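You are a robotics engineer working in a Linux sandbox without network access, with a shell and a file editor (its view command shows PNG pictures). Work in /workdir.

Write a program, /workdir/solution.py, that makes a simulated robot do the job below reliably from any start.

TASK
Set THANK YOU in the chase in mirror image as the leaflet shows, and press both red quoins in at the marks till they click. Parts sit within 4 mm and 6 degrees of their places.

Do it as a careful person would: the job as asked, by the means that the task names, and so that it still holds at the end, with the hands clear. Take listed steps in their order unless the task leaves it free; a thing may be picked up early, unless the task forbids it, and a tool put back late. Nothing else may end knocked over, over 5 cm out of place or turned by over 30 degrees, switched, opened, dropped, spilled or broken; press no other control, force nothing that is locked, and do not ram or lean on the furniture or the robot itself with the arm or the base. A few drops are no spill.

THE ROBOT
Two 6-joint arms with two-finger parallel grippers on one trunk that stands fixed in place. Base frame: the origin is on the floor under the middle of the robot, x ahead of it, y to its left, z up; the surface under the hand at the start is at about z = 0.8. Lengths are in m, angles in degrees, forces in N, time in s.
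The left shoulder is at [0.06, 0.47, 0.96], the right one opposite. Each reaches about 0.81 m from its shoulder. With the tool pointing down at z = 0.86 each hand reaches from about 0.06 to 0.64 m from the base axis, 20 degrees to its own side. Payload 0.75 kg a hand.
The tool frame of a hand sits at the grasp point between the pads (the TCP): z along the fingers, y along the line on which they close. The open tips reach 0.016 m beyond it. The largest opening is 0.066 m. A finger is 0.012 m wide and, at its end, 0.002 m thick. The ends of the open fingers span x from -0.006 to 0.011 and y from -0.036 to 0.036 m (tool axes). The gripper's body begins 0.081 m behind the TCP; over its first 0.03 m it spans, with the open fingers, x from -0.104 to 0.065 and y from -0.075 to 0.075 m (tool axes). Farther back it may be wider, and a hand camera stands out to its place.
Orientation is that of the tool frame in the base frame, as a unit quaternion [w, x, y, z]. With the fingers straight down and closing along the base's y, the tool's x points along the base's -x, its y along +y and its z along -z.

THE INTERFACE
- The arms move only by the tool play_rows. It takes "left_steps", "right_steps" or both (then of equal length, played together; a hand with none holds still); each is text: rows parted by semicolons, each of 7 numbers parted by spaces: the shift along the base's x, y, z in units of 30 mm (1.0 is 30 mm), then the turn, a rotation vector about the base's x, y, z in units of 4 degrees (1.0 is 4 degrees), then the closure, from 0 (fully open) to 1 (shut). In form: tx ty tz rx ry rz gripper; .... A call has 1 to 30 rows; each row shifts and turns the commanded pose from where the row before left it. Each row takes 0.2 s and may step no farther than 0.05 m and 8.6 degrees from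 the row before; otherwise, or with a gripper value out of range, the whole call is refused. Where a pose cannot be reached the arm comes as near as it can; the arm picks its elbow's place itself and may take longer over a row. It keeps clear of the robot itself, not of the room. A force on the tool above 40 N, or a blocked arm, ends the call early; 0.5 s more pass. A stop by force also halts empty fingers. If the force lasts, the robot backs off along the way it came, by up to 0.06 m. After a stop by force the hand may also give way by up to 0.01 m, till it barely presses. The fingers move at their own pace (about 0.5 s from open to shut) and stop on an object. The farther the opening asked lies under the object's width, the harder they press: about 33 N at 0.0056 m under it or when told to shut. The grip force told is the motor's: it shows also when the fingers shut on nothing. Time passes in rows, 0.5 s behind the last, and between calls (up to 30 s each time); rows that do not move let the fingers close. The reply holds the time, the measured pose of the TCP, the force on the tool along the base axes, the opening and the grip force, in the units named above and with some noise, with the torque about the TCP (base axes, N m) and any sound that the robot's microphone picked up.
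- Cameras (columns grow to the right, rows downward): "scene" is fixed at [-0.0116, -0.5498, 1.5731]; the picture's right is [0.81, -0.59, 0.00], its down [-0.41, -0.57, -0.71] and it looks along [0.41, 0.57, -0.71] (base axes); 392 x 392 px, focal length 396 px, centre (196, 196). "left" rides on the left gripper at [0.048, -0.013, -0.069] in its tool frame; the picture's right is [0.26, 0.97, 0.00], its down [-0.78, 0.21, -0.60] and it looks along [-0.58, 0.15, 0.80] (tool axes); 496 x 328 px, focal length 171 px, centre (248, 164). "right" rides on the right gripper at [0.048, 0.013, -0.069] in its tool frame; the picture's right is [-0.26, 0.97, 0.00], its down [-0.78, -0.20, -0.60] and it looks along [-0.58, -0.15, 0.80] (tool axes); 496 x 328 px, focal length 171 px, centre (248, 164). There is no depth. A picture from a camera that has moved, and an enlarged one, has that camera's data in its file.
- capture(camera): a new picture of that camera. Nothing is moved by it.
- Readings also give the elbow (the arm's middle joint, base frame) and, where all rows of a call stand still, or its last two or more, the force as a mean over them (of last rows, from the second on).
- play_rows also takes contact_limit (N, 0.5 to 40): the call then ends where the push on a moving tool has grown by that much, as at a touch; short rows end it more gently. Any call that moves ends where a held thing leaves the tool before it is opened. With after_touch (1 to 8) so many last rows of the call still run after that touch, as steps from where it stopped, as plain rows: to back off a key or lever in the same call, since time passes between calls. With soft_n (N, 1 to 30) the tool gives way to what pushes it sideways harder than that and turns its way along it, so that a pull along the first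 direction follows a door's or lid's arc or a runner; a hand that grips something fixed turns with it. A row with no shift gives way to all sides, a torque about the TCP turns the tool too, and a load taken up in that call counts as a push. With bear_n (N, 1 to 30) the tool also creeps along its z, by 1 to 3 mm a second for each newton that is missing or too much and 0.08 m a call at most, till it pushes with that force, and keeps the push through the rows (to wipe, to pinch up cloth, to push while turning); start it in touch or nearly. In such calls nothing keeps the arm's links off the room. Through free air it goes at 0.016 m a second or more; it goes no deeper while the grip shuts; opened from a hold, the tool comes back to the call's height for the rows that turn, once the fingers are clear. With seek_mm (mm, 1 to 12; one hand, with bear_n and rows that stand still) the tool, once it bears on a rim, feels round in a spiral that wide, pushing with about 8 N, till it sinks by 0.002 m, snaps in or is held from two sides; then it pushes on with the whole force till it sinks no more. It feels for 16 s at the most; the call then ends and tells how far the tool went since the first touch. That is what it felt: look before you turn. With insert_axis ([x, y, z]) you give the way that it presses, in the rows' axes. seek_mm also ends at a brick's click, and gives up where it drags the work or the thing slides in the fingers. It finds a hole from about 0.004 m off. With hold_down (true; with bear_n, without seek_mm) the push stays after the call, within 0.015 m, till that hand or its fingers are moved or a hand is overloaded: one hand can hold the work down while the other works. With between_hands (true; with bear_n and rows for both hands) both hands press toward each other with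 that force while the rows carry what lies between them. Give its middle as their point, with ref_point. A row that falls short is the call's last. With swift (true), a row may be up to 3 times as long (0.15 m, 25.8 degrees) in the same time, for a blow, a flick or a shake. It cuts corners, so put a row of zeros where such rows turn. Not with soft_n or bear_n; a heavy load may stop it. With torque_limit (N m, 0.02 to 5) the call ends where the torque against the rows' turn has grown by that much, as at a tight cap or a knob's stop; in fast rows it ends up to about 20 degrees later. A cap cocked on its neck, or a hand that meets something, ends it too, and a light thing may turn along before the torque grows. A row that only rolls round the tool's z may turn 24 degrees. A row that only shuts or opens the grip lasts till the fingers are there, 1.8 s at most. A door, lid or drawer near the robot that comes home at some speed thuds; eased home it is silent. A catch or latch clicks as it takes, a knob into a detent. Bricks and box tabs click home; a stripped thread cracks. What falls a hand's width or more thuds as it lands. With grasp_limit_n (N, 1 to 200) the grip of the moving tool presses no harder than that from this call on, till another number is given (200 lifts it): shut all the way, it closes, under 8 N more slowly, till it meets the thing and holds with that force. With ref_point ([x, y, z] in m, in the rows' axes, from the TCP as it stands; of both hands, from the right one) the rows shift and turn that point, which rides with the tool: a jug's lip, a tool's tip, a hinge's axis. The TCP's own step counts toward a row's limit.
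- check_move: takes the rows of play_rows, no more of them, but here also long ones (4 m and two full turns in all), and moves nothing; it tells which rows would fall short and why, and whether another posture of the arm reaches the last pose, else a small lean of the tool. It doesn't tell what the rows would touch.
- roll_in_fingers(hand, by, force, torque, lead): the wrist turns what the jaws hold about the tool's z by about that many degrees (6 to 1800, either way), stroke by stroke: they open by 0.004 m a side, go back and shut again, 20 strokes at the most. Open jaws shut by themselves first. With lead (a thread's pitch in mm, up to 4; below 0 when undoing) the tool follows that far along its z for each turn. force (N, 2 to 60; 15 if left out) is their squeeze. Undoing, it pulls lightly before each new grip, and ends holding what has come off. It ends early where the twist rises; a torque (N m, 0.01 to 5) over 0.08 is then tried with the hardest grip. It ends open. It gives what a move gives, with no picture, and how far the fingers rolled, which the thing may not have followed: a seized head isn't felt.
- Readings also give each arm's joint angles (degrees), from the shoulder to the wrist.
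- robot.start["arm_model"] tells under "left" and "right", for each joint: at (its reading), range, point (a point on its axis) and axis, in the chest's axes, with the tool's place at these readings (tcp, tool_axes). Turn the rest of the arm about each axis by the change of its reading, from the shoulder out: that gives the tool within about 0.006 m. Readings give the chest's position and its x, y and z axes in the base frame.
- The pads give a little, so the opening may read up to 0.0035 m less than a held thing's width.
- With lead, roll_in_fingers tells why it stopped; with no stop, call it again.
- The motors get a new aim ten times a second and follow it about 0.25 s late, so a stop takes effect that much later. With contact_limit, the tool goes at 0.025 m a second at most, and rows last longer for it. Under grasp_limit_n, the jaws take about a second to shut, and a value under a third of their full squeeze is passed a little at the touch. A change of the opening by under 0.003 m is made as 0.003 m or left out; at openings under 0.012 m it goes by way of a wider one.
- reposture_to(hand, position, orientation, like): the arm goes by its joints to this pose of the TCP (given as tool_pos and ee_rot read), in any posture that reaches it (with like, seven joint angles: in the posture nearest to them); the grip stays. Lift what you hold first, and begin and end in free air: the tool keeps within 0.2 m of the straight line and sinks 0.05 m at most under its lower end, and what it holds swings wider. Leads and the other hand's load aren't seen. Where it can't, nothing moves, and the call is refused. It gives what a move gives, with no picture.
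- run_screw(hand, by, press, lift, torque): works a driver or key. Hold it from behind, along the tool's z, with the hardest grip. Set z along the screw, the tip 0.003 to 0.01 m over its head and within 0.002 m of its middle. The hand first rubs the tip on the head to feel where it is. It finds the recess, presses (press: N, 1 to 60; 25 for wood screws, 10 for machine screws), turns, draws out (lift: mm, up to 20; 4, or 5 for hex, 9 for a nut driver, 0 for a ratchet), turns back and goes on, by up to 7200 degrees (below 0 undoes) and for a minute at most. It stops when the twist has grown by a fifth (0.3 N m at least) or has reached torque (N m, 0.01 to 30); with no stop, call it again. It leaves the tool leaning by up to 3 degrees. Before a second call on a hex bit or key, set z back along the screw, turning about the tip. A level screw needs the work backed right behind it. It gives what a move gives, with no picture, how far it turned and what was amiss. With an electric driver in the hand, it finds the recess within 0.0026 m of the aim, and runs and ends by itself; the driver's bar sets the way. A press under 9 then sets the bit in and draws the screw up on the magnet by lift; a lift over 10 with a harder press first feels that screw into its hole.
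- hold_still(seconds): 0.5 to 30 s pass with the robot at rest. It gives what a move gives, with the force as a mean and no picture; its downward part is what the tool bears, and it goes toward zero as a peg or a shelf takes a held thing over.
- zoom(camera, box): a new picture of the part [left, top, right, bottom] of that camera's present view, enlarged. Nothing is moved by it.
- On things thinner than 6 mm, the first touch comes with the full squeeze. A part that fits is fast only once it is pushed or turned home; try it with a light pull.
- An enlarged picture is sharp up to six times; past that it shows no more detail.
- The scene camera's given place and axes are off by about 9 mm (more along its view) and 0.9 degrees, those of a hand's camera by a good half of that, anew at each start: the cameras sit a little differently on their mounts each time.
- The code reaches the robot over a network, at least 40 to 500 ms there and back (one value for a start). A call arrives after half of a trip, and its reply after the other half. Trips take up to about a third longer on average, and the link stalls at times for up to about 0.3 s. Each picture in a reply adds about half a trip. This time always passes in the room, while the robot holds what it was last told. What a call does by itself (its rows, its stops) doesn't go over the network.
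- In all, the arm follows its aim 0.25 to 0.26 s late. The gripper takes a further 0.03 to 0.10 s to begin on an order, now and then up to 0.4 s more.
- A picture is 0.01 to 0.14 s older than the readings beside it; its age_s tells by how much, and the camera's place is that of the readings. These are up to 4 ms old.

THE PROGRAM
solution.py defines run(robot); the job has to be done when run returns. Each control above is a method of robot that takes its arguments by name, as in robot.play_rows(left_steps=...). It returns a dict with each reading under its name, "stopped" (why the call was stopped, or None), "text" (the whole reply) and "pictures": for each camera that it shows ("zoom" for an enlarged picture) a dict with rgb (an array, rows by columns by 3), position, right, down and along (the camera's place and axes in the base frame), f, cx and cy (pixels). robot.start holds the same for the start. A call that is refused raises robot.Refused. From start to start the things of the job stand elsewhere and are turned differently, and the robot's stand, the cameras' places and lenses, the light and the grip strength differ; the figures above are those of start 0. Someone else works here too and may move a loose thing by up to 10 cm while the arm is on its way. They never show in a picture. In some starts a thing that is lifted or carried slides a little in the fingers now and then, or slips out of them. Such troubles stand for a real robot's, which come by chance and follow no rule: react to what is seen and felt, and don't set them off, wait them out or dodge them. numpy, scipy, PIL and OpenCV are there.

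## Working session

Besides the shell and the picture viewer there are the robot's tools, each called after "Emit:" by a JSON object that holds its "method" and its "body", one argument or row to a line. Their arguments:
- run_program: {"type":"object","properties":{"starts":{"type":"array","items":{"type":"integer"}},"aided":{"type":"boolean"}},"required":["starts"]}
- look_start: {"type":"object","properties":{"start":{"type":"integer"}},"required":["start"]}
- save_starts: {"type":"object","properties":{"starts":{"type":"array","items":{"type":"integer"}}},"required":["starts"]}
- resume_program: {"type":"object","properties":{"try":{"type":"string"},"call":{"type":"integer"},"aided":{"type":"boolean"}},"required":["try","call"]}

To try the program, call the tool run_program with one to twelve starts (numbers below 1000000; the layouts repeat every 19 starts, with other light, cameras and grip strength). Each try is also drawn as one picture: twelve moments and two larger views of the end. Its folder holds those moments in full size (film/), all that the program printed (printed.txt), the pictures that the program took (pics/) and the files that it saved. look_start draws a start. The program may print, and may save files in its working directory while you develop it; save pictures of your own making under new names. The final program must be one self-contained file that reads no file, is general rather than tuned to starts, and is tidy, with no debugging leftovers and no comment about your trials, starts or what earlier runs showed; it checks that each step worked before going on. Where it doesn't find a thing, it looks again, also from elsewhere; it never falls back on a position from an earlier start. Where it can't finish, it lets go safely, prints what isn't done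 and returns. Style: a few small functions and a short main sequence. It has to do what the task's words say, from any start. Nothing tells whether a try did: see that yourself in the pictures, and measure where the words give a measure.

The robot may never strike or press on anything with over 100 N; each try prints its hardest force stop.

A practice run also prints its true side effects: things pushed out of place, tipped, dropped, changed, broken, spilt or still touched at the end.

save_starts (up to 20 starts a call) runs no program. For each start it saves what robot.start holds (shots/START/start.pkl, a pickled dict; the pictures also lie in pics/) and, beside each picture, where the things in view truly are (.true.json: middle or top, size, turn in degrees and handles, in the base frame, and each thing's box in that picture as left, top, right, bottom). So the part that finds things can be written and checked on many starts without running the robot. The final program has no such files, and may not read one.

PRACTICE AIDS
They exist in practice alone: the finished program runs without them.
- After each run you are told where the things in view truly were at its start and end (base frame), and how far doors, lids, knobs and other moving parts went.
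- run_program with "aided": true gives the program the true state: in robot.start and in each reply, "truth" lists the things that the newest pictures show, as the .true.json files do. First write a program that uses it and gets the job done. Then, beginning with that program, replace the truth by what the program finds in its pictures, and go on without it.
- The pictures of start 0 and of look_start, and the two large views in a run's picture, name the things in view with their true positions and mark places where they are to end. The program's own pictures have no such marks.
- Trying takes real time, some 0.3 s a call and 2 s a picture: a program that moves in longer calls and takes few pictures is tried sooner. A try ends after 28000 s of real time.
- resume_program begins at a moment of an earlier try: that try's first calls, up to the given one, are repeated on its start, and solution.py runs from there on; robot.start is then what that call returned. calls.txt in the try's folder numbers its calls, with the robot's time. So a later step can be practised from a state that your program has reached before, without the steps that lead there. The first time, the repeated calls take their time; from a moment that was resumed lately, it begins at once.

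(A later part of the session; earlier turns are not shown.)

```bash
cd /workdir && cat src/geo.py src/shapes.py src/vision.py
```

```text
import collections
import copy
import functools
import itertools

import cv2
import numpy as np
from numpy.linalg import inv, norm
from scipy.optimize import linear_sum_assignment
from scipy.spatial.transform import Rotation
from scipy.special import expit

MM, DEG = 1e-3, np.pi / 180
TABLE, MAT = 0.8, 0.808
RNG = np.random.default_rng(0)


# ---------------------------------------------------------------- poses

def frame(R=np.eye(3), p=(0, 0, 0)):
    """Pose(s) from rotation matrices and positions."""
    R, p = np.asarray(R), np.asarray(p)
    M = np.zeros(np.broadcast_shapes(R.shape[:-2], p.shape[:-1]) + (4, 4))
    M[..., :3, :3], M[..., :3, 3], M[..., 3, 3] = R, p, 1
    return M


def shift(x=0, y=0, z=0):
    return frame(p=(x, y, z))


def turn(axis, angle):
    """Pose(s) turned about "x", "y" or "z"."""
    i, j = {"x": (1, 2), "y": (2, 0), "z": (0, 1)}[axis]
    M = np.tile(np.eye(4), np.shape(angle) + (1, 1))
    M[..., i, i] = M[..., j, j] = np.cos(angle)
    M[..., j, i], M[..., i, j] = np.sin(angle), -np.sin(angle)
    return M


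def twist(x):
    """Pose(s) from a shift and a rotation vector."""
    return frame(Rotation.from_rotvec(x[..., 3:]).as_matrix(), x[..., :3])


def untwist(M):
    return np.concatenate([M[..., :3, 3], Rotation.from_matrix(M[..., :3, :3]).as_rotvec()], -1)


def apply(M, points):
    return points @ np.swapaxes(M[..., :3, :3], -1, -2) + M[..., None, :3, 3]


def corners(lo, hi):
    return np.array(list(itertools.product(*zip(lo, hi))))
from geo import *  #DEVIMPORT


# ---------------------------------------------------------------- what the things look like

def arc(x, y, radius, start, end):
    return [(x + radius * np.cos(a), y + radius * np.sin(a)) for a in np.linspace(start, end, 9) * DEG]


def mirrored(half):
    return half + [(-x, y) for x, y in half[::-1]]


def rectangle(x, y, a, b):
    return [(x - a, y - b), (x + a, y - b), (x + a, y + b), (x - a, y + b)]


GLYPHS = {  # block width and the outlines on its face, in mm
    "T": (25, [mirrored([(2.7, -15.1), (2.7, 9.7), (10.5, 9.7), (10.5, 15.1)])]),
    "H": (26, [mirrored([(5.6, -2.8), (5.6, -15.1), (11.1, -15.1), (11.1, 15.1), (5.6, 15.1), (5.6, 2.8)])]),
    "A": (28, [mirrored([(5, -9.3), (6.9, -15.1), (12.2, -15.1), (3.4, 15.1)]), [(0, 6.9), (3.5, -4), (-3.5, -4)]]),
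    "N": (27, [[(-11.6, 15.1), (-6.1, 15.1), (-6.1, -5.2), (5.5, 15.1), (11.6, 15.1),
                (11.6, -15.1), (6.1, -15.1), (6.1, 5.2), (-5.5, -15.1), (-11.6, -15.1)]]),
    "K": (26, [[(11.1, 15.1), (11.1, -15.1), (5.5, -15.1), (5.5, -5.9), (2, -1.8), (-5.1, -15.1),
                (-11.1, -15.1), (-1.7, 3), (-11.1, 15.1), (-3.9, 15.1), (5.5, 3), (5.5, 15.1)]]),
    "Y": (27, [mirrored([(2.8, -15.1), (2.8, -2.4), (11.7, 15.1), (5.6, 15.1), (0.1, 4.2)])]),
    "O": (27, [arc(0, 3.55, r, 0, 180) + arc(0, -3.55, r, 180, 360) for r in (11.6, 6.1)]),
    "U": (26, [[(-11.1, 15.1)] + arc(0, -4, 11.1, 180, 360) + [(11.1, 15.1), (5.6, 15.1)]
               + arc(0, -4, 5.6, 360, 180) + [(-5.6, 15.1)]]),
    "heart": (26, [mirrored([(0.1, -11.5)] + arc(5.5, 4.05, 5.65, -37, 168))]),
}
COLOUR_BOUNDS = {  # soft planes in the logarithms of red/green, green/blue and brightness
    "wood": [(38, -3, -1.8, -5.5), (-42, 48, 1.9, -2.7), (-4, -28, 0.3, 23)],
    "ink": [(58, -56, -4, 4.3), (-26, -40, -0.5, 16.6), (-27, 44, -0.1, 3.1)],
    "red": [(23, -26, 0.9, -3.5), (-1, 44, 2.1, 4)],
    "brown": [(64, -62, -3.9, 3.8), (-45, 21, 1.1, 12.2), (16, 42, 3.8, -4.4)],
    "pale": [(68, 10, 7, -2.1), (-40, -37, -6.1, 17.2), (-46, 50, 3.6, -2.1), (25, -31, -0.2, 6.9)],
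    "blue": [(-26, 32, 2.2, 8.3), (-1, -40, -1.5, -4.3)],
    "iron": [(30, 0, 0, 4), (-30, 0, 0, 4), (0, 25, 0, 5.5), (0, -25, 0, 5.5), (0, 0, -8, 2)],
    "table": [(40, 0, 0, -1), (-20, 20, 0, 4), (0, 15, 2, -1)],
    "paper": [(-40, -40, 0, 7), (0, 0, 10, -4)],
    "mat": [(-100, 0, 0, -1), (0, 50, 0, 1)],
    "steel": [(0, 0, 0, 0.3)],
}
COLOURS = [*COLOUR_BOUNDS, "type"]  # type is wood, ink or red


class Shape:
    """A rigid thing as boxes, with points sampled on its edges and on its faces (sizes given in mm)."""

    def __init__(self, step):
        self.step, self.boxes = step, []
        self.edges = np.zeros((0, 4, 3))  # place, direction, the normals of both faces
        self.skin = np.zeros((0, 2, 3))  # place, normal
        self.colour = np.zeros(0, int)

    def edge(self, a, b, normal, other, density=1):
        a, b = np.array(a, float), np.array(b, float)
        count = int(norm(b - a) / self.step * density + 0.6)
        rows = [[(a + (b - a) * (i + 0.5) / count) * MM, (b - a) / norm(b - a), normal, other] for i in range(count)]
        self.edges = np.concatenate([self.edges, np.reshape(rows, (-1, 4, 3))])

    def face(self, lo, hi, normal, colour, step):
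        counts = np.maximum(np.round(abs(np.array(hi) - lo) / step), 1)
        grid = itertools.product(*[a + (b - a) * (np.arange(n) + 0.5) / n for a, b, n in zip(lo, hi, counts)])
        rows = np.array([[np.array(p) * MM, normal] for p in grid])
        self.skin = np.concatenate([self.skin, rows])
        self.colour = np.r_[self.colour, [COLOURS.index(colour)] * len(rows)]

    def box(self, lo, hi, colour, top=1.2):
        ends, axes = np.array([lo, hi], float), np.eye(3)
        self.boxes.append(ends * MM)
        for i, a in itertools.product(range(3), (0, 1)):
            side, j = ends.copy(), (i + 1) % 3
            side[:, i] = ends[a, i]
            self.face(*side, axes[i] * (2 * a - 1), colour, self.step * (top if (i, a) == (2, 1) else 2))
            for b in (0, 1):
                side[:, j] = ends[b, j]
                short = norm(side[1] - side[0]) < np.ptp(ends, axis=0).max() / 5  # a stick's ends have to count
                self.edge(*side, axes[i] * (2 * a - 1), axes[j] * (2 * b - 1), 3 if short else 1)
        return self

    def hull(self):
        return np.concatenate([corners(*box) for box in self.boxes])

    def size(self):
        return np.ptp(self.hull, axis=0)

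    @property
    def stick(self):
        return self.size[0] > 5 * self.size[1]

    def middle(self):
        return (self.hull.min(0) + self.hull.max(0)) / 2

    def lever(self):
        """The shifts and turns that move the thing's outline by about one unit."""
        squares = self.edges[:, 0].var(0)
        return np.r_[1, 1, 1, 0.8 / np.sqrt(squares.sum() - squares)]

    def pattern(self, outlines, z, colour):
        """Outlines drawn on the top face."""
        up, depth = (0, 0, 1), np.full(len(self.skin), -99.0)
        for outline in outlines:
            for a, b in zip(outline, outline[1:] + outline[:1]):
                self.edge((*a, z), (*b, z), up, up)
            inside = np.array([cv2.pointPolygonTest(np.float32(outline), tuple(p / MM), True) for p in self.skin[:, 0, :2]])
            depth = np.minimum(abs(depth), abs(inside)) * np.where((depth > 0) ^ (inside > 0), 1, -1)
        top = self.skin[:, 1, 2] > 0.5
        self.colour[top & (depth > 0)], self.skin[top, 0, 2] = COLOURS.index(colour), z * MM
        plain = ~top | (abs(depth) > 0.9)
        self.skin, self.colour = self.skin[plain], self.colour[plain]
        return self


BODY, FLOOR = 20.5, 8


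def solid(length, width, height, colour, step, top=1.2):
    return Shape(step).box((-length / 2, -width / 2, 0), (length / 2, width / 2, height), colour, top)


def chase_shape():
    shape, up = Shape(7), (0, 0, 1)
    for lo, hi in [((-92, -89.5), (92, -77.5)), ((-92, 77.5), (92, 89.5)),
                   ((-92, -77.5), (-80, 77.5)), ((80, -77.5), (92, 77.5))]:
        shape.boxes.append(np.array([(*lo, 0), (*hi, 18)]) * MM)
        shape.face((*lo, 18), (*hi, 18), up, "iron", 6)
    shape.boxes.append(np.array([(-80, -77.5, 0), (80, 77.5, FLOOR)]) * MM)
    for x in (-34, 34):
        shape.face((x - 20, -85.5, 18), (x + 20, -81.5, 18), up, "iron", 2.7)
    shape.pattern([rectangle(x, -83.5, 20, 3) for x in (-34, 34)], 18, "red")
    for outline, foot, way in [(rectangle(0, 0, 92, 89.5), 0, 1), (rectangle(0, 0, 80, 77.5), FLOOR, -1)]:
        for a, b in zip(np.array(outline), np.roll(outline, -1, 0)):
            out = way * np.cross([*(b - a), 0], up) / norm(b - a)
            shape.edge((*a, 18), (*b, 18), up, up)
            shape.edge((*a, foot), (*b, foot), out, out)
            for z, normal in [(0, 4 * out), (18, -4 * out)] * (way > 0):  # the table beside the frame
                shape.face((*a, z) + 3 * out, (*b, z) + 3 * out, normal, "table", 5)
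    return shape


def leaflet_shape():
    """The lower part of the leaflet's face, with its foot along x."""
    shape, up = Shape(8), (0, 0, 1)
    shape.boxes.append(np.array([(-225, 0, -120), (225, 300, 0)]) * MM)
    shape.face((-205, 2, 0), (205, 26, 0), up, "paper", 12)
    shape.face((-205, -7, 4), (205, -7, 4), up, "table", 12)
    for a, b in [((-210, 0), (210, 0)), ((-210, 0), (-210, 90)), ((210, 0), (210, 90))]:
        shape.edge((*a, 0), (*b, 0), up, up)
    return shape


def fingers_shape():
    """The outline of the open fingers as their camera sees it, in the tool's axes."""
    shape, seen = Shape(3), (0.45, 0, -0.9)
    for side in (-1, 1):
        for ends in [((8.5, 35.3, 15), (14.3, 48.5, -14)), ((7.4, 33.2, 16), (-0.4, 33.2, 16)), ((-1.8, 33.3, 15), (-12, 36, -14))]:
            shape.edge(*np.multiply(ends, (1, side, 1)), seen, seen)
        shape.face((0, side * 34, -10), (7, side * 34, 13), seen, "iron", 3)
    shape.boxes.append(np.array([(-12, -48, -14), (14, 48, 16)]) * MM)
    return shape


SHAPES = {name: solid(width, 34, BODY, "wood", 3, 0.9).pattern(outlines, 22.5, "red" if name == "heart" else "ink")
          for name, (width, outlines) in GLYPHS.items()}
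SHAPES.update(
    side=solid(154, 13, 18, "brown", 4.5), spacer=solid(132, 10, 18, "pale", 4.5), blue=solid(132, 13, 18, "blue", 4.5),
    border=solid(132, 13, BODY, "wood", 4.5, 0.6).pattern(
        [[(x - 4.8, 0), (x, -4.8), (x + 4.8, 0), (x, 4.8)] for x in range(-60, 61, 12)], 22.3, "ink"),
    quoin=solid(50, 14.5, 15.3, "steel", 3).box((-14.7, -5.4, 15.3), (14.7, 5.4, 34.3), "red"),
    block=solid(26.5, 34, 21, "type", 3), stick=solid(132, 13, 21, "type", 4.5),
    mat=solid(206, 321, 8, "mat", 10), clutter=solid(200, 400, 75, "type", 50),
    chase=chase_shape(), leaflet=leaflet_shape(), fingers=fingers_shape())
from shapes import *  #DEVIMPORT


# ---------------------------------------------------------------- matching shapes to pictures

def ramp(x, zero, one):
    return np.clip((x - zero) / (one - zero), 0, 1)


def colour_maps(log):
    """How well each pixel fits each of COLOURS, from -1 to 1."""
    red, green, blue = np.moveaxis(log, -1, 0)
    tones = np.stack([red - green, green - blue, green - 4.5, np.ones_like(red)])
    maps = [expit(np.tensordot(np.float32(planes), tones, 1)).prod(0) for planes in COLOUR_BOUNDS.values()]
    return np.stack(maps + [np.max(maps[:3], 0)], -1) * 2 - 1


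def hidden(eye, points, boxes, margin=0.3 * MM):
    """Which points have one of the boxes between them and the eye."""
    ray = points - eye
    ray[abs(ray) < 1e-9] = 1e-9
    ends = (np.array(boxes)[:, :, None] + [[[margin]], [[-margin]]] - eye) / ray
    enter, leave = ends.min(1).max(-1), ends.max(1).min(-1)
    return ((enter < leave) & (enter < 1) & (leave > 0)).any(0)


class View:
    """A picture, its camera's pose and the evidence for edges and colours in it."""

    def __init__(self, picture, camera, free=None, balance=0):
        self.camera, self.f = camera, picture["f"]
        self.rgb = picture["rgb"]  #DEV
        self.centre = np.array([picture["cx"], picture["cy"]]) - 0.5
        self.image = cv2.GaussianBlur(np.float32(picture["rgb"]), (0, 0), 0.8) + 12
        self.log = np.log(self.image) - np.float32(balance)
        self.free = np.ones(self.log.shape[:2], np.float32) if free is None else free
        self.blurred = {}
        self.edges = self.skin = slice(None)  # which of a shape's points count

    def evidence(self, blur):
        """Per pixel: the edges' doubled angle as a vector, whether the view is free, and the colours."""
        level = round(2 * np.log2(max(blur, 0.7)))
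        if None not in self.blurred:
            dx, dy = (cv2.Sobel(self.log, cv2.CV_32F, *d) / 8 for d in ((1, 0), (0, 1)))
            xx, xy, yy = (dx * dx).mean(2), (dx * dy).mean(2), (dy * dy).mean(2)
            peak = cv2.dilate(xx + yy, np.ones((3, 3))) + 0.015 ** 2
            maps = np.dstack([(yy - xx) / peak, -2 * xy / peak, np.ones_like(xx), colour_maps(self.log)])
            self.blurred[None] = maps * self.free[..., None]
        if level not in self.blurred:
            sigma = 2 ** (level / 2)
            maps = cv2.GaussianBlur(self.blurred[None], (0, 0), sigma)
            maps[..., :2] *= np.hypot(1, sigma / 1.1)
            maps[..., :2] /= np.maximum(norm(maps[..., :2], axis=2, keepdims=True), 1)
            self.blurred[level] = np.pad(maps, ((1, 1), (1, 1), (0, 0)))
        return self.blurred[level]

    def pixels(self, points):
        return self.f * points[..., :2] / np.maximum(points[..., 2:], MM) + self.centre

    def mask(self, points):
        """Blinds the view within the outline of points in the camera's axes."""
        cv2.fillConvexPoly(self.free, cv2.convexHull(np.int32(np.clip(self.pixels(points), -9999, 9999))), 0)

    def project(self, poses, points):
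        """Columns, rows and depths of the points for each pose."""
        K = np.array([[self.f, 0, self.centre[0]], [0, self.f, self.centre[1]], [0, 0, 1]])
        P = np.float32(K @ (inv(self.camera) @ poses)[:, :3]).reshape(-1, 4)
        u, v, depth = (P @ np.float32(np.c_[points, np.ones(len(points))].T)).reshape(len(poses), 3, -1).swapaxes(0, 1)
        depth = np.maximum(depth, np.float32(MM))
        return u / depth, v / depth, depth

    def facing(self, poses, points, normals):
        """The cosine between each normal and the way to the camera."""
        eye = np.float32(np.einsum("kij,ki->kj", poses[:, :3, :3], self.camera[:3, 3] - poses[:, :3, 3]))
        return (eye @ np.float32(normals.T) - np.float32((points * normals).sum(1))) / norm(eye, axis=1, keepdims=True)

    def score(self, shape, poses, blur, every=1):
        """For each pose: the summed evidence of edges, the edges in view, and the same for colours."""
        maps = self.evidence(blur * self.f / np.median(norm(poses[:, :3, 3] - self.camera[:3, 3], axis=1)))
        height, width, depth = maps.shape
        flat = maps.ravel()

        def index(u, v):
            return (np.int32(np.clip(v + 1.5, 0, height - 1)) * width + np.int32(np.clip(u + 1.5, 0, width - 1))) * depth

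        P, D, A, B = shape.edges[self.edges][::every].swapaxes(0, 1)
        (u, v, z), (u2, v2, _) = self.project(poses, P), self.project(poses, P + D * MM)
        du, dv, at = u2 - u, v2 - v, index(u, v)
        length = np.sqrt(du * du + dv * dv) + 1e-6
        a, b = self.facing(poses, P, A), self.facing(poses, P, B)
        weight = np.minimum(length * z / (self.f * MM), 1) * (np.maximum(a, b) > 0)
        weight *= np.where(np.minimum(a, b) > 0, np.minimum(np.minimum(a, b) * 4, 1), 1)
        along = (flat[at] * (du * du - dv * dv) + flat[at + 1] * 2 * du * dv) / length ** 2
        (S, N), colour = shape.skin[self.skin][::every].swapaxes(0, 1), shape.colour[self.skin][::every]
        spot, area = index(*self.project(poses, S)[:2]), np.clip(self.facing(poses, S, N), 0, 1)
        return every * np.array([(weight * along).sum(1), (weight * flat[at + 2]).sum(1),
                                 (area * flat[spot + 3 + colour]).sum(1), (area * flat[spot + 2]).sum(1)])

    def sample(self, image, uv):
        uv = np.float32(uv)
        return cv2.remap(image, uv[..., 0], uv[..., 1], cv2.INTER_LINEAR, borderMode=cv2.BORDER_CONSTANT)

    def nearest_edges(self, uv, normal, reach):
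        """How far along each normal the picture has an edge, and how strong it is."""
        steps = np.arange(-reach - 1, reach + 1.01, 0.5)
        line = uv[:, None] + steps[:, None] * normal[:, None]
        sideways = normal[:, None, ::-1] * [1, -1]
        profile = sum(self.sample(self.image, line + k * sideways) for k in (-1.5, 0, 1.5)) + 1
        slope = norm((profile[:, 2:] - profile[:, :-2]) / profile.mean(1, keepdims=True), axis=2)
        before, here, after, steps = slope[:, :-2], slope[:, 1:-1], slope[:, 2:], steps[2:-2]
        free = self.sample(self.free, line) > 0.99
        strength = norm(np.log(profile[:, 3:-1] / profile[:, 1:-3]), axis=2) * (free[:, :-4] & free[:, 4:])
        worth = (here >= before) * (here > after) * np.minimum(strength, 0.12) * np.exp(-(steps / reach) ** 2)
        best = np.arange(len(uv)), worth.argmax(1)
        bend = np.minimum(before[best] - 2 * here[best] + after[best], -1e-6)
        return steps[best[1]] + 0.25 * ((before[best] - after[best]) / bend).clip(-1, 1), strength[best] * (worth[best] > 0)

    def matches(self, shape, pose, reach):
        """The shape's visible edge points with the picture's lines near them, as rows of linear equations."""
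        M = inv(self.camera) @ pose
        eye, (P, D, A, B) = inv(M)[:3, 3], shape.edges[self.edges].swapaxes(0, 1)
        a, b = (((eye - P) * N).sum(1) / norm(eye - P, axis=1) for N in (A, B))
        ok = (np.maximum(a, b) > 0) & (abs(np.minimum(a, b)) > 0.1) & (apply(M, P)[:, 2] > 0.02)
        ok[np.argmax(a)] = True
        P, D = P[ok], D[ok]
        seen = apply(M, P)
        uv, scale = self.pixels(seen), self.f / max(np.median(seen[:, 2]), 0.02)
        normal = (self.pixels(apply(M, P + D * MM)) - uv)[:, ::-1] * [1, -1]
        normal /= norm(normal, axis=1, keepdims=True) + 1e-9
        reach = np.clip(round(reach * scale), 2, 12)
        error, strength = self.nearest_edges(uv, normal, reach)
        slope = np.c_[normal, -(normal * (uv - self.centre)).sum(1) / self.f] * self.f / np.maximum(seen[:, 2:], MM)
        slope, noise = slope @ M[:3, :3], max(1, self.f / 300)
        return np.c_[slope, np.cross(P, slope), error, ramp(strength, 0.015, 0.05) / noise ** 2, np.full(len(P), reach / 3)]


def merit(views, shape, poses, blur, every=1):
    edge, edges, colour, skin = sum(view.score(shape, poses, blur, every) for view in views)
    return edge - 0.25 * edges + 0.5 * (colour - 0.15 * skin)


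def jiggled(shape, poses, spread, count):
    """Random poses round each of the given ones, which come first."""
    x = RNG.normal(size=(len(poses), count, 6)) * spread * (np.arange(count) > 0)[:, None]
    return poses[:, None] @ shift(*shape.middle) @ twist(x.reshape(-1, 6)).reshape(-1, count, 4, 4) @ shift(*-shape.middle)


def climb(views, shape, poses, blurs, count=40, every=3, free=1, cost=lambda poses: 0):
    """Random search from each pose, coarse to fine."""
    for blur in np.array(blurs) * MM:
        tries = jiggled(shape, poses, 0.7 * blur * shape.lever * free, count)
        flat = tries.reshape(-1, 4, 4)
        merits = np.concatenate([merit(views, shape, part, blur, every) - cost(part) for part in np.array_split(flat, len(flat) // 1000 + 1)])
        merits = merits.reshape(-1, count)
        poses = tries[np.arange(len(poses)), merits.argmax(1)]
    return poses, merits.max(1)


def refine(views, shape, pose, sigma, reaches=(2, 1.5, 1), centre=None):
    """The pose that fits the edges best, held to the first one (or centre) by sigma, and how firmly the edges fix it."""
    start, prior = pose if centre is None else centre, np.diag(np.asarray(sigma) ** -2.0)
    for reach in reaches:
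        rows = np.concatenate([view.matches(shape, pose, reach * MM) for view in views])
        J, (error, trust, scale), x = rows[:, :6], rows[:, 6:].T, np.zeros(6)
        for _ in range(5):
            weighted = J.T * trust / (1 + ((error - J @ x) / scale) ** 2) ** 2
            x = np.linalg.solve(weighted @ J + prior, weighted @ error - prior @ untwist(inv(start) @ pose))
        pose = pose @ twist(x)
    return pose, weighted @ J
```

```bash
cd /workdir && cat src/find.py src/arm.py
```

```text
from vision import *  #DEVIMPORT


# ---------------------------------------------------------------- finding loose parts

class Thing:
    """Something on the table; its readings hold a (merit, pose) for each kind that it might be."""

    def __init__(self, kind, pose, readings=None):
        self.kind, self.pose, self.readings = kind, pose, readings

    @property
    def shape(self):
        return SHAPES[self.kind]

    @property
    def middle(self):
        return middles(self.shape, self.pose)


QUARTERS = frame(Rotation.create_group("O").as_matrix())
LOW, HIGH = 0.804, 0.825  # about where parts rest: on the table or a mat, and on top of the form


def lowest(shape, poses):
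    return apply(poses, shape.hull)[..., 2].min(-1)


def middles(shape, poses):
    return apply(poses, shape.middle[None])[..., 0, :]


def seated(shape, poses, height):
    poses = poses.copy()
    poses[..., 2, 3] += height - lowest(shape, poses)
    return poses


def distinct(shape, poses, merits, count, apart):
    """The best poses that stand apart from each other."""
    order, places, kept = np.argsort(-merits)[:2000], middles(shape, poses), []
    while len(order) and len(kept) < count:
        kept.append(order[0])
        order = order[norm(((places[order] - places[order[0]]) @ poses[order[0], :3, :3]) / apart, axis=1) > 1]
    return poses[kept]


def oddness(shape, poses, level):
    """The price of poses in which a part leans, floats, is sunk below the level or stands on its face."""
    afloat = np.maximum(abs(lowest(shape, poses) - level) / MM - 6, 0)
    leaning = np.minimum((1 - abs(poses[:, 2, :3]).max(1)) / 0.004, 1)
    return 3 * afloat ** 2 + 8 * leaning + 200 * (poses[:, 2, 2] < -0.4)


def levelled(shape, poses):
    """The poses turned about the part's middle to lie flat on their lowest face."""
    R = poses[:, :3, :3]
    axis = R[np.arange(len(R)), :, abs(R[:, 2]).argmax(1)]
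    spin = np.cross(axis * np.sign(axis[:, 2:]), (0, 0, 1))
    spin *= (np.arccos(abs(axis[:, 2]).clip(0, 1)) / (norm(spin, axis=1) + 1e-9))[:, None]
    return frame(Rotation.from_rotvec(spin).as_matrix() @ R, middles(shape, poses)) @ shift(*-shape.middle)


def hunt(views, shape, poses, count, level):
    """Whittles many guesses down to the best few, improving them on the way."""
    for blur, every, tries, keep in [(2.8, 5, 1, 60), (2.8, 5, 12, 20), (2, 4, 20, 8), (2, 3, 30, 4), (1.4, 2, 40, 2), (1, 2, 40, 1)]:
        poses, merits = climb(views, shape, poses, [blur], tries, every, cost=lambda poses: oddness(shape, poses, level))
        poses, merits = poses[np.argsort(-merits)], -np.sort(-merits)
        cells, seen = np.round(middles(shape, poses[:20000])[:, :2] / 0.02), collections.Counter()
        ranks = np.array([seen.update([cell]) or seen[cell] for cell in map(tuple, cells)])
        poses = poses[np.flatnonzero(ranks <= keep * (1 if count > 2 else 99))[:keep * count]]
    return np.array([refine(views, shape, pose, 3 * MM * shape.lever)[0] for pose in poses])


def resting(shape, spots, count, level):
    """Random poses of a part that stands, lies or leans over one of the spots."""
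    rests = QUARTERS[(abs(QUARTERS[:, 2, :3]) @ shape.size < 0.04) & (QUARTERS[:, 2, 2] > -0.5)]
    odds = 1 + 3 * rests[:, 2, 2].round()
    poses = turn("z", RNG.uniform(0, 2 * np.pi, count)) @ RNG.choice(rests, count, p=odds / odds.sum()) @ shift(*-shape.middle)
    poses = jiggled(shape, poses, RNG.uniform(0, 3 * MM, (count, 1, 1)) * shape.lever * (RNG.random((count, 1, 1)) < 0.6), 2)[:, 1]
    poses[:, :2, 3] += RNG.choice(spots, count) + RNG.uniform(-2 * MM, 2 * MM, (count, 2))
    return seated(shape, poses, level + RNG.uniform(-4 * MM, 5 * MM, count))


def colour_share(views, colour, points):
    """In what share of the views each point shows that colour."""
    shown, seen = sum(view.sample(view.evidence(3)[1:-1, 1:-1, [3 + COLOURS.index(colour), 2]],
                                  view.pixels(apply(inv(view.camera), points))[None])[0] for view in views).T
    return (shown + seen) / (2 * seen + 0.6)


def support(views, shape, pose, blur=MM):
    """Which share of the shape's edges in view the pictures show, how well the colours fit, and the edges in view."""
    edge, edges, colour, skin = sum(view.score(shape, pose[None], blur) for view in views)[:, 0]
    return edge / (edges + 5), colour / (skin + 5), edges


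def seeing(views, shape, pose):
    return [view for view in views if view.score(shape, pose[None], 2 * MM, 3)[1, 0] > 5] or views


def likes(kind):
    """The kinds that a part of this kind might be taken for."""
    return list(GLYPHS) if kind in GLYPHS else [kind]


def lengthwise(views, shape, pose, toll=0):
    """A stick's pose slid along it to where it fits best, which its long edges leave open."""
    steps = np.arange(-60, 61) * shape.stick
    poses = pose @ frame(p=np.outer(steps, (MM, 0, 0)))
    return poses[np.argmax(merit(views, shape, poses, MM) - toll * (abs(steps) > 2))]


def reread(views, kinds, shape, pose):
    """A found thing read as each of the kinds, with any of its faces up."""
    views, readings = seeing(views, shape, pose), {}
    sites = np.r_[pose[None], levelled(shape, pose[None])]
    if shape.stick:
        sites = (sites[:, None] @ frame(p=np.outer(range(-12, 13, 6), (MM, 0, 0)))).reshape(-1, 4, 4)
    for kind in kinds:
        new = SHAPES[kind]
        cost = functools.partial(oddness, new, level=LOW if lowest(shape, pose) < (LOW + HIGH) / 2 else HIGH)
        poses = (sites[:, None] @ shift(*shape.middle) @ QUARTERS @ shift(*-new.middle)).reshape(-1, 4, 4)
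        poses = poses[np.argsort(cost(poses) - merit(views, new, poses, 2.8 * MM, 2))[:max(12, 60 // len(kinds))]]
        poses, merits = climb(views, new, poses, (2, 2, 1.4), 20, 2, cost=cost)
        poses = climb(views, new, poses[np.argsort(-merits)[:max(2, 8 // len(kinds))]], (1.4, 1, 1), 50, 1, cost=cost)[0]
        poses = np.array([refine(views, new, lengthwise(views, new, pose), 3 * MM * new.lever)[0] for pose in poses])
        merits = merit(views, new, poses, MM) - cost(poses)
        readings[kind] = merits.max(), poses[merits.argmax()]
    kind = max(readings, key=lambda kind: readings[kind][0])
    return Thing(kind, readings[kind][1], readings)


def unhidden(view, thing, others):
    """The view, blind to the points of the thing that are hidden in it."""
    view, shape = copy.copy(view), thing.shape
    points = apply(thing.pose, np.r_[shape.edges[:, 0], shape.skin[:, 0]])
    covered = [hidden((inv(t.pose) @ view.camera)[:3, 3], apply(inv(t.pose), points), t.shape.boxes) for t in [thing, *others]]
    edges, skin = np.split(~np.any(covered, 0), [len(shape.edges)])
    if edges.any() and skin.any():
        view.edges, view.skin = edges, skin
    return view


def fit_near(views, thing, others, sigma):
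    """The pose within about sigma of the thing's that fits best, with its merit and support."""
    def cost(poses):
        return ((untwist(inv(thing.pose) @ poses) / sigma) ** 2).sum(1)

    views, shape = [unhidden(view, thing, others) for view in views], thing.shape
    poses = jiggled(shape, thing.pose[None], sigma, 600)[0]
    poses = poses[np.argsort(cost(poses) - merit(views, shape, poses, 2 * MM, 2))[:5]]
    poses = np.r_[thing.pose[None], climb(views, shape, poses, (2, 1.4, 1), 30, 2, np.minimum(sigma / shape.lever / (3 * MM), 1), cost)[0]]
    poses = np.array([refine(views, shape, pose, sigma, centre=thing.pose)[0] for pose in poses])
    merits = merit(views, shape, poses, 0.7 * MM) - cost(poses)
    return poses[merits.argmax()], merits.max(), support(views, shape, poses[merits.argmax()])[0]


def track(views, thing, others, sigma, mishaps=(), toll=15):
    """Follows a thing from its known pose. Gives the new pose, its support, and whether it has
    jumped: by far more than sigma, or by one of the mishaps (moves in its own axes)."""
    guesses = [(np.eye(4), sigma), (np.eye(4), 5 * sigma)] + [(mishap, 2 * sigma) for mishap in mishaps]
    fits = [fit_near(views, Thing(thing.kind, thing.pose @ move), others, spread) for move, spread in guesses]
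    best = np.argmax([merit - toll * (i > 0) for i, (_, merit, _) in enumerate(fits)])
    found = Thing(thing.kind, fits[best][0])
    slid = lengthwise([unhidden(view, found, others) for view in views], thing.shape, found.pose, toll / 2)
    if norm(slid - found.pose) > 2.5 * MM:
        fits, best = fits + [fit_near(views, Thing(thing.kind, slid), others, sigma)], len(fits)
    note("track", thing.kind, (untwist(inv(thing.pose) @ fits[best][0]) / np.repeat([MM, DEG], 3)).round(1), fits[best][2], "gain", np.round([fit[1] - fits[0][1] for fit in fits[1:]]), f"JUMP{best}" * int(best > 0))  #DEV
    record("track", kind=thing.kind, before=thing.pose, pose=fits[best][0], fits=fits, sigma=sigma, cameras=[view.camera for view in views], others=[(t.kind, t.pose) for t in others], support=[fits[best][2]])  #DEV
    return fits[best][0], fits[best][2], best > 0


def distances(points, boxes):
    """From each point to the nearest box; below zero inside."""
    nearest = np.inf
    for lo, hi in boxes:
        out = np.maximum(lo - points, points - hi)
        nearest = np.minimum(nearest, norm(out.clip(0), axis=-1) + out.max(-1).clip(None, 0))
    return nearest


def overlap(thing, other):
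    core = (thing.shape.skin[:, 0] + thing.shape.middle) / 2
    return (distances(apply(inv(other.pose) @ thing.pose, np.r_[core, thing.shape.skin[:, 0]]), other.shape.boxes) < -MM).mean() > 0.04


def assign(things, wanted):
    """Gives out the wanted kinds among the things so that their readings fit best."""
    merits = np.array([[max(thing.readings.get(kind, [0])[0], 0) for kind in wanted] for thing in things]).reshape(-1, len(wanted))
    chosen = [(things[i], wanted[j]) for i, j in zip(*linear_sum_assignment(-merits)) if merits[i, j] > 0]
    for thing, kind in chosen:
        thing.kind, thing.pose = kind, thing.readings[kind][1]
    return [thing for thing, _ in chosen]


def find_parts(views, wanted, lo, hi, known, level):
    """Parts like the wanted kinds that the views show between lo and hi, beside the known things."""
    grid = np.mgrid[lo[0]:hi[0]:4 * MM, lo[1]:hi[1]:4 * MM, :1].reshape(3, -1).T + (0, 0, level + 14 * MM)
    for thing in known:
        grid = grid[distances(apply(inv(thing.pose), grid), thing.shape.boxes) > 3 * MM]
    things, families = [], collections.defaultdict(list)
    for kind in wanted:
        families["block" if kind in GLYPHS else "stick" if kind == "border" else kind].append(kind)
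    for family, kinds in families.items():
        shape, count = SHAPES[family], int(1.4 * len(kinds) + 3)
        shares = colour_share(views, "red" if family == "quoin" else COLOURS[shape.colour[0]], grid)
        spots = grid[np.argsort(-shares)[:400 + 110 * len(kinds)], :2]
        poses = hunt(views, shape, resting(shape, spots, 60000, level), 3 * count, level)
        merits = merit(views, shape, poses, MM) - oddness(shape, poses, level)
        things += [reread(views, likes(kinds[0]), shape, pose) for pose in distinct(shape, poses, merits, count, shape.size * 0.4)]
    found = []
    for thing in sorted(things, key=lambda thing: -thing.readings[thing.kind][0]):
        edges, colours, _ = support(views, thing.shape, thing.pose)
        if edges > 0.28 and colours > -0.1 and not any(overlap(thing, other) for other in known + found):
            found.append(thing)
    return found
from find import *  #DEVIMPORT


# ---------------------------------------------------------------- the arms

SHOULDERS = {"left": np.array([0.06, 0.47, 0.96]), "right": np.array([0.06, -0.47, 0.96])}
UPPER, BEND, FOREARM, HAND = np.hypot(0.06, 0.3), np.arctan2(0.06, 0.3), 0.3, 0.2
SLACK = np.array([0.12, 0.9, 0.35, 0.13, 0.15, 0.18]) * DEG  # how far friction holds each joint behind its aim
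STIFFNESS = np.array([1.2, 4.6, 4.4, 0.95, 1.8, 0.6]) / DEG  # N m a radian
BULGES = np.array([(-104, 0, -120), (65, 0, -70), (0, 75, -80), (0, -75, -80), (0, 0, -200)]) * MM  # of the hand
OPEN, TIP = 66 * MM, np.array([3.5, 0, 16]) * MM
FINGER = [(16, -1.4, 8.4, 2), (1, -6.7, 11.4, 8.8), (-14, -12, 14.4, 15.5), (-39, -19, 19, 26), (-55, -22, 27, 30)]  # z, x, x, y
WIDE, NEAR = [0, 0, 496, 328], [93, 0, 403, 205]  # boxes of a hand camera's picture


def forward(q, shoulder):
    q = np.moveaxis(q, -1, 0)
    return (shift(*shoulder) @ turn("z", q[0]) @ turn("y", q[1]) @ shift(0.06, 0, 0.3) @ turn("y", q[2]) @ shift(z=FOREARM)
            @ turn("z", q[3]) @ turn("y", q[4]) @ turn("z", q[5]) @ shift(z=HAND))


def backward(M, shoulder):
    """Joint angles for tool poses; a pose out of reach gives a straight elbow."""
    x, y, z = np.moveaxis(M[..., :3, 3] - HAND * M[..., :3, 2] - shoulder, -1, 0)
    waist = np.arctan2(y, x)
    elbow = np.arccos(np.clip((x * x + y * y + z * z - UPPER ** 2 - FOREARM ** 2) / (2 * UPPER * FOREARM), -1, 1))
    pitch = np.arctan2(np.hypot(x, y), z) - np.arctan2(FOREARM * np.sin(elbow), UPPER + FOREARM * np.cos(elbow))
    W = turn("y", -pitch - elbow) @ turn("z", -waist) @ M
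    return np.stack([waist, pitch - BEND, elbow + BEND, np.arctan2(W[..., 1, 2], W[..., 0, 2]),
                     np.arccos(np.clip(W[..., 2, 2], -1, 1)), np.arctan2(W[..., 2, 1], -W[..., 2, 0])], -1)


def sag(q):
    """How far gravity holds each joint off its aim."""
    forearm = turn("y", q[1] + q[2]) @ turn("z", q[3])
    hand = (forearm @ turn("y", q[4]))[:3, 2]
    return DEG * np.array([0, -1.2 * np.sin(q[1]) - 0.43 * forearm[0, 2], -0.44 * forearm[0, 2] - 0.58 * hand[0],
                           0.4 * np.cross(forearm[:3, 2], hand)[2], 0.22 * np.cross(forearm[:3, 1], hand)[2], 0])


def camera_of(picture):
    axes = np.array([picture["right"], picture["down"], picture["along"]]).T
    return frame(Rotation.from_matrix(axes).as_matrix(), picture["position"])


class Arm:
    """One arm with its hand and camera. Poses given to it and by it are true ones, as far as it is calibrated."""

    def __init__(self, robot, name):
        self.robot, self.name, self.shoulder = robot, name, SHOULDERS[name]
        self.errors = np.zeros(12)  # of the joints' readings and of the camera's mount
        self.moves, self.balance, self.opening, self.held = 0, np.zeros(3), OPEN, None
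        self.snapped, self.setbacks = False, []  # whether a snap was heard; poses at which things went wrong
        self.aim = self.read(robot.start)
        self.given_mount = inv(self.aim) @ camera_of(robot.start["pictures"][name])

    def call(self, control, **arguments):
        reply = getattr(self.robot, control)(**arguments)
        heard(reply)  #DEV
        self.snapped |= "snap" in reply["text"]
        return reply

    def read(self, reply):
        w, x, y, z = reply[self.name + "_ee_rot"]
        tool = frame(Rotation.from_quat([x, y, z, w]).as_matrix(), reply[self.name + "_tool_pos"])
        self.q, self.width = backward(tool, self.shoulder), reply[self.name + "_width"]
        return tool

    @property
    def pose(self):
        return forward(self.q + self.errors[:6], self.shoulder)

    @property
    def mount(self):
        return self.given_mount @ twist(self.errors[6:])

    def joints(self, poses):
        return backward(poses, self.shoulder) - self.errors[:6]

    def strain(self, poses):
        """0 for an easy pose, 1 at the limit of what the arm can reach."""
        q = np.moveaxis(self.joints(poses), -1, 0) / DEG
        off_trunk = (apply(poses, BULGES) - (0, 9, 0.83)).max(-1).min(-1)
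        limits = [(0.19 - off_trunk) / 0.025, (abs(q[0]) - 70) / 30, (q[1] - 50) / 17, (-q[1] - 15) / 20, (65 - q[2]) / 26, (q[2] - 125) / 20,
                  (abs(q[3]) - 60) / 50, (q[4] - 105) / 16, (35 - q[4]) / 20, (abs(q[5]) - 150) / 17]
        return np.max(limits, 0).clip(0)

    def raised(self, pose, height):
        """The pose lifted to that height, and drawn toward the shoulder as far as reach demands."""
        inward = (self.shoulder - pose[:3, 3]) * (1, 1, 0)
        options = frame(p=np.linspace(0, 0.2, 41)[:, None] * inward + (0, 0, max(height - pose[2, 3], 0))) @ pose
        return options[np.argmin(self.strain(options).clip(1) + np.linspace(0, 0.1, 41))]

    def play(self, aims):
        """Sends the joints through the aims; tells whether all of it ran."""
        rows, ok = [], True
        for pose in forward(np.array(aims), self.shoulder):
            move, spin = pose[:3, 3] - self.aim[:3, 3], untwist(pose @ inv(self.aim))[3:] / DEG
            count = int(max(norm(move) / 0.049, norm(spin) / 8.5)) + 1
            row = [*move / count / 0.03, *spin / count / 4, np.clip(1 - self.opening / OPEN, 0, 1)]
            rows, self.aim = rows + [" ".join(f"{x:.6f}" for x in row)] * count, pose
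        while rows and ok:
            reply = self.call("play_rows", **{self.name + "_steps": ";".join(rows[:30])})
            rows, tool = rows[30:], self.read(reply)
            ok = not reply["stopped"] and "out of reach" not in reply["text"]
        if not ok:
            self.aim, self.moves = tool, 0
        return ok

    def move(self, *poses, pace=0.04, touch=False):
        """Goes through the poses at pace (m a row), leading each joint by its sag and friction."""
        aims, q = [], self.q
        for pose in poses:
            step = self.joints(pose) - q
            length = max(norm(pose[:3, 3] - forward(q + self.errors[:6], self.shoulder)[:3, 3]),
                         0.3 * norm(untwist(inv(forward(q + self.errors[:6], self.shoulder)) @ pose)[3:]), 0.2 * abs(step).max())
            count, lead = int(length / pace) + 2, SLACK * np.sign(step) * (abs(step) > 0.03 * DEG)
            shares = np.minimum(np.arange(1, count + 1) / (count - 0.7), 1)
            aims += [q + 0.7 * lead] * (pace < 0.02) + [q + lead + share * step for share in shares]
            q = q + step
        ok = self.play([aim + sag(aim) for aim in aims + [aims[-1], q]])
        record("move", arm=self.name, goal=q, q=self.q, aim=q + sag(q), touch=touch, step=step, rows=len(aims))  #DEV
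        if ok and not touch:  # the rows are relative: learn where the command truly stands
            self.moves += 1
            miss = np.clip(self.q - q, -DEG, DEG) * (lead != 0)
            self.aim = forward(q + sag(q) + miss * max(1 / self.moves, 0.3), self.shoulder)
            return abs(self.q - q).max() < 2.5 * DEG or self.moves < 4
        return ok

    def bear(self, point, forces):
        """Pushes down at a point with one force after the other, till a snap is heard, and lets up."""
        q, tip = self.q, inv(self.pose) @ (*point, 1)
        levers = ((forward(q + 1e-4 * np.eye(6), self.shoulder) - forward(q, self.shoulder)) @ tip)[:, 2] / 1e-4
        for force in forces:
            if self.snapped or not self.play([q + sag(q) - force * levers / STIFFNESS] * 4):
                break
        note("bear", force, self.snapped, (forward(self.q, self.shoulder) - forward(q, self.shoulder))[:3] @ tip / MM)  #DEV
        self.play([self.q + sag(self.q)] * 2)

    def grip(self, opening):
        self.opening = opening
        self.play([backward(self.aim, self.shoulder)])

    def picture(self, box=NEAR):
        if box is WIDE:
            reply = self.call("capture", camera=self.name)
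            record("truth", truth=reply.get("truth"))  #DEV
            return reply["pictures"][self.name]
        return self.call("zoom", camera=self.name, box=box)["pictures"]["zoom"]

    def angles(self, picture):
        return backward(camera_of(picture) @ inv(self.given_mount), self.shoulder)

    def view(self, picture, margin=2 * MM):
        """The picture with its true camera, and with the fingers masked."""
        view = View(picture, forward(self.angles(picture) + self.errors[:6], self.shoulder) @ self.mount, None, self.balance)
        for side, pair in itertools.product((-1, 1), zip(FINGER, FINGER[1:] + [(-75, -22, 27, 30)])):
            points = np.concatenate([corners((a, 0.1 * (16 - z), z), (b, y, z)) for z, a, b, y in pair]) * MM + (0, self.width / 2, 0)
            points = (points * (1, side, 1))[:, None] + corners([-margin] * 3, [margin] * 3)
            view.mask(apply(inv(self.mount), points.reshape(-1, 3)))
        return view

    def look(self, box=NEAR):
        picture = self.picture(box)
        record("look", arm=self.name, picture=picture, errors=self.errors, mount=self.given_mount, width=self.width, balance=self.balance)  #DEV
        return self.view(picture, 1.2 * MM)
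```

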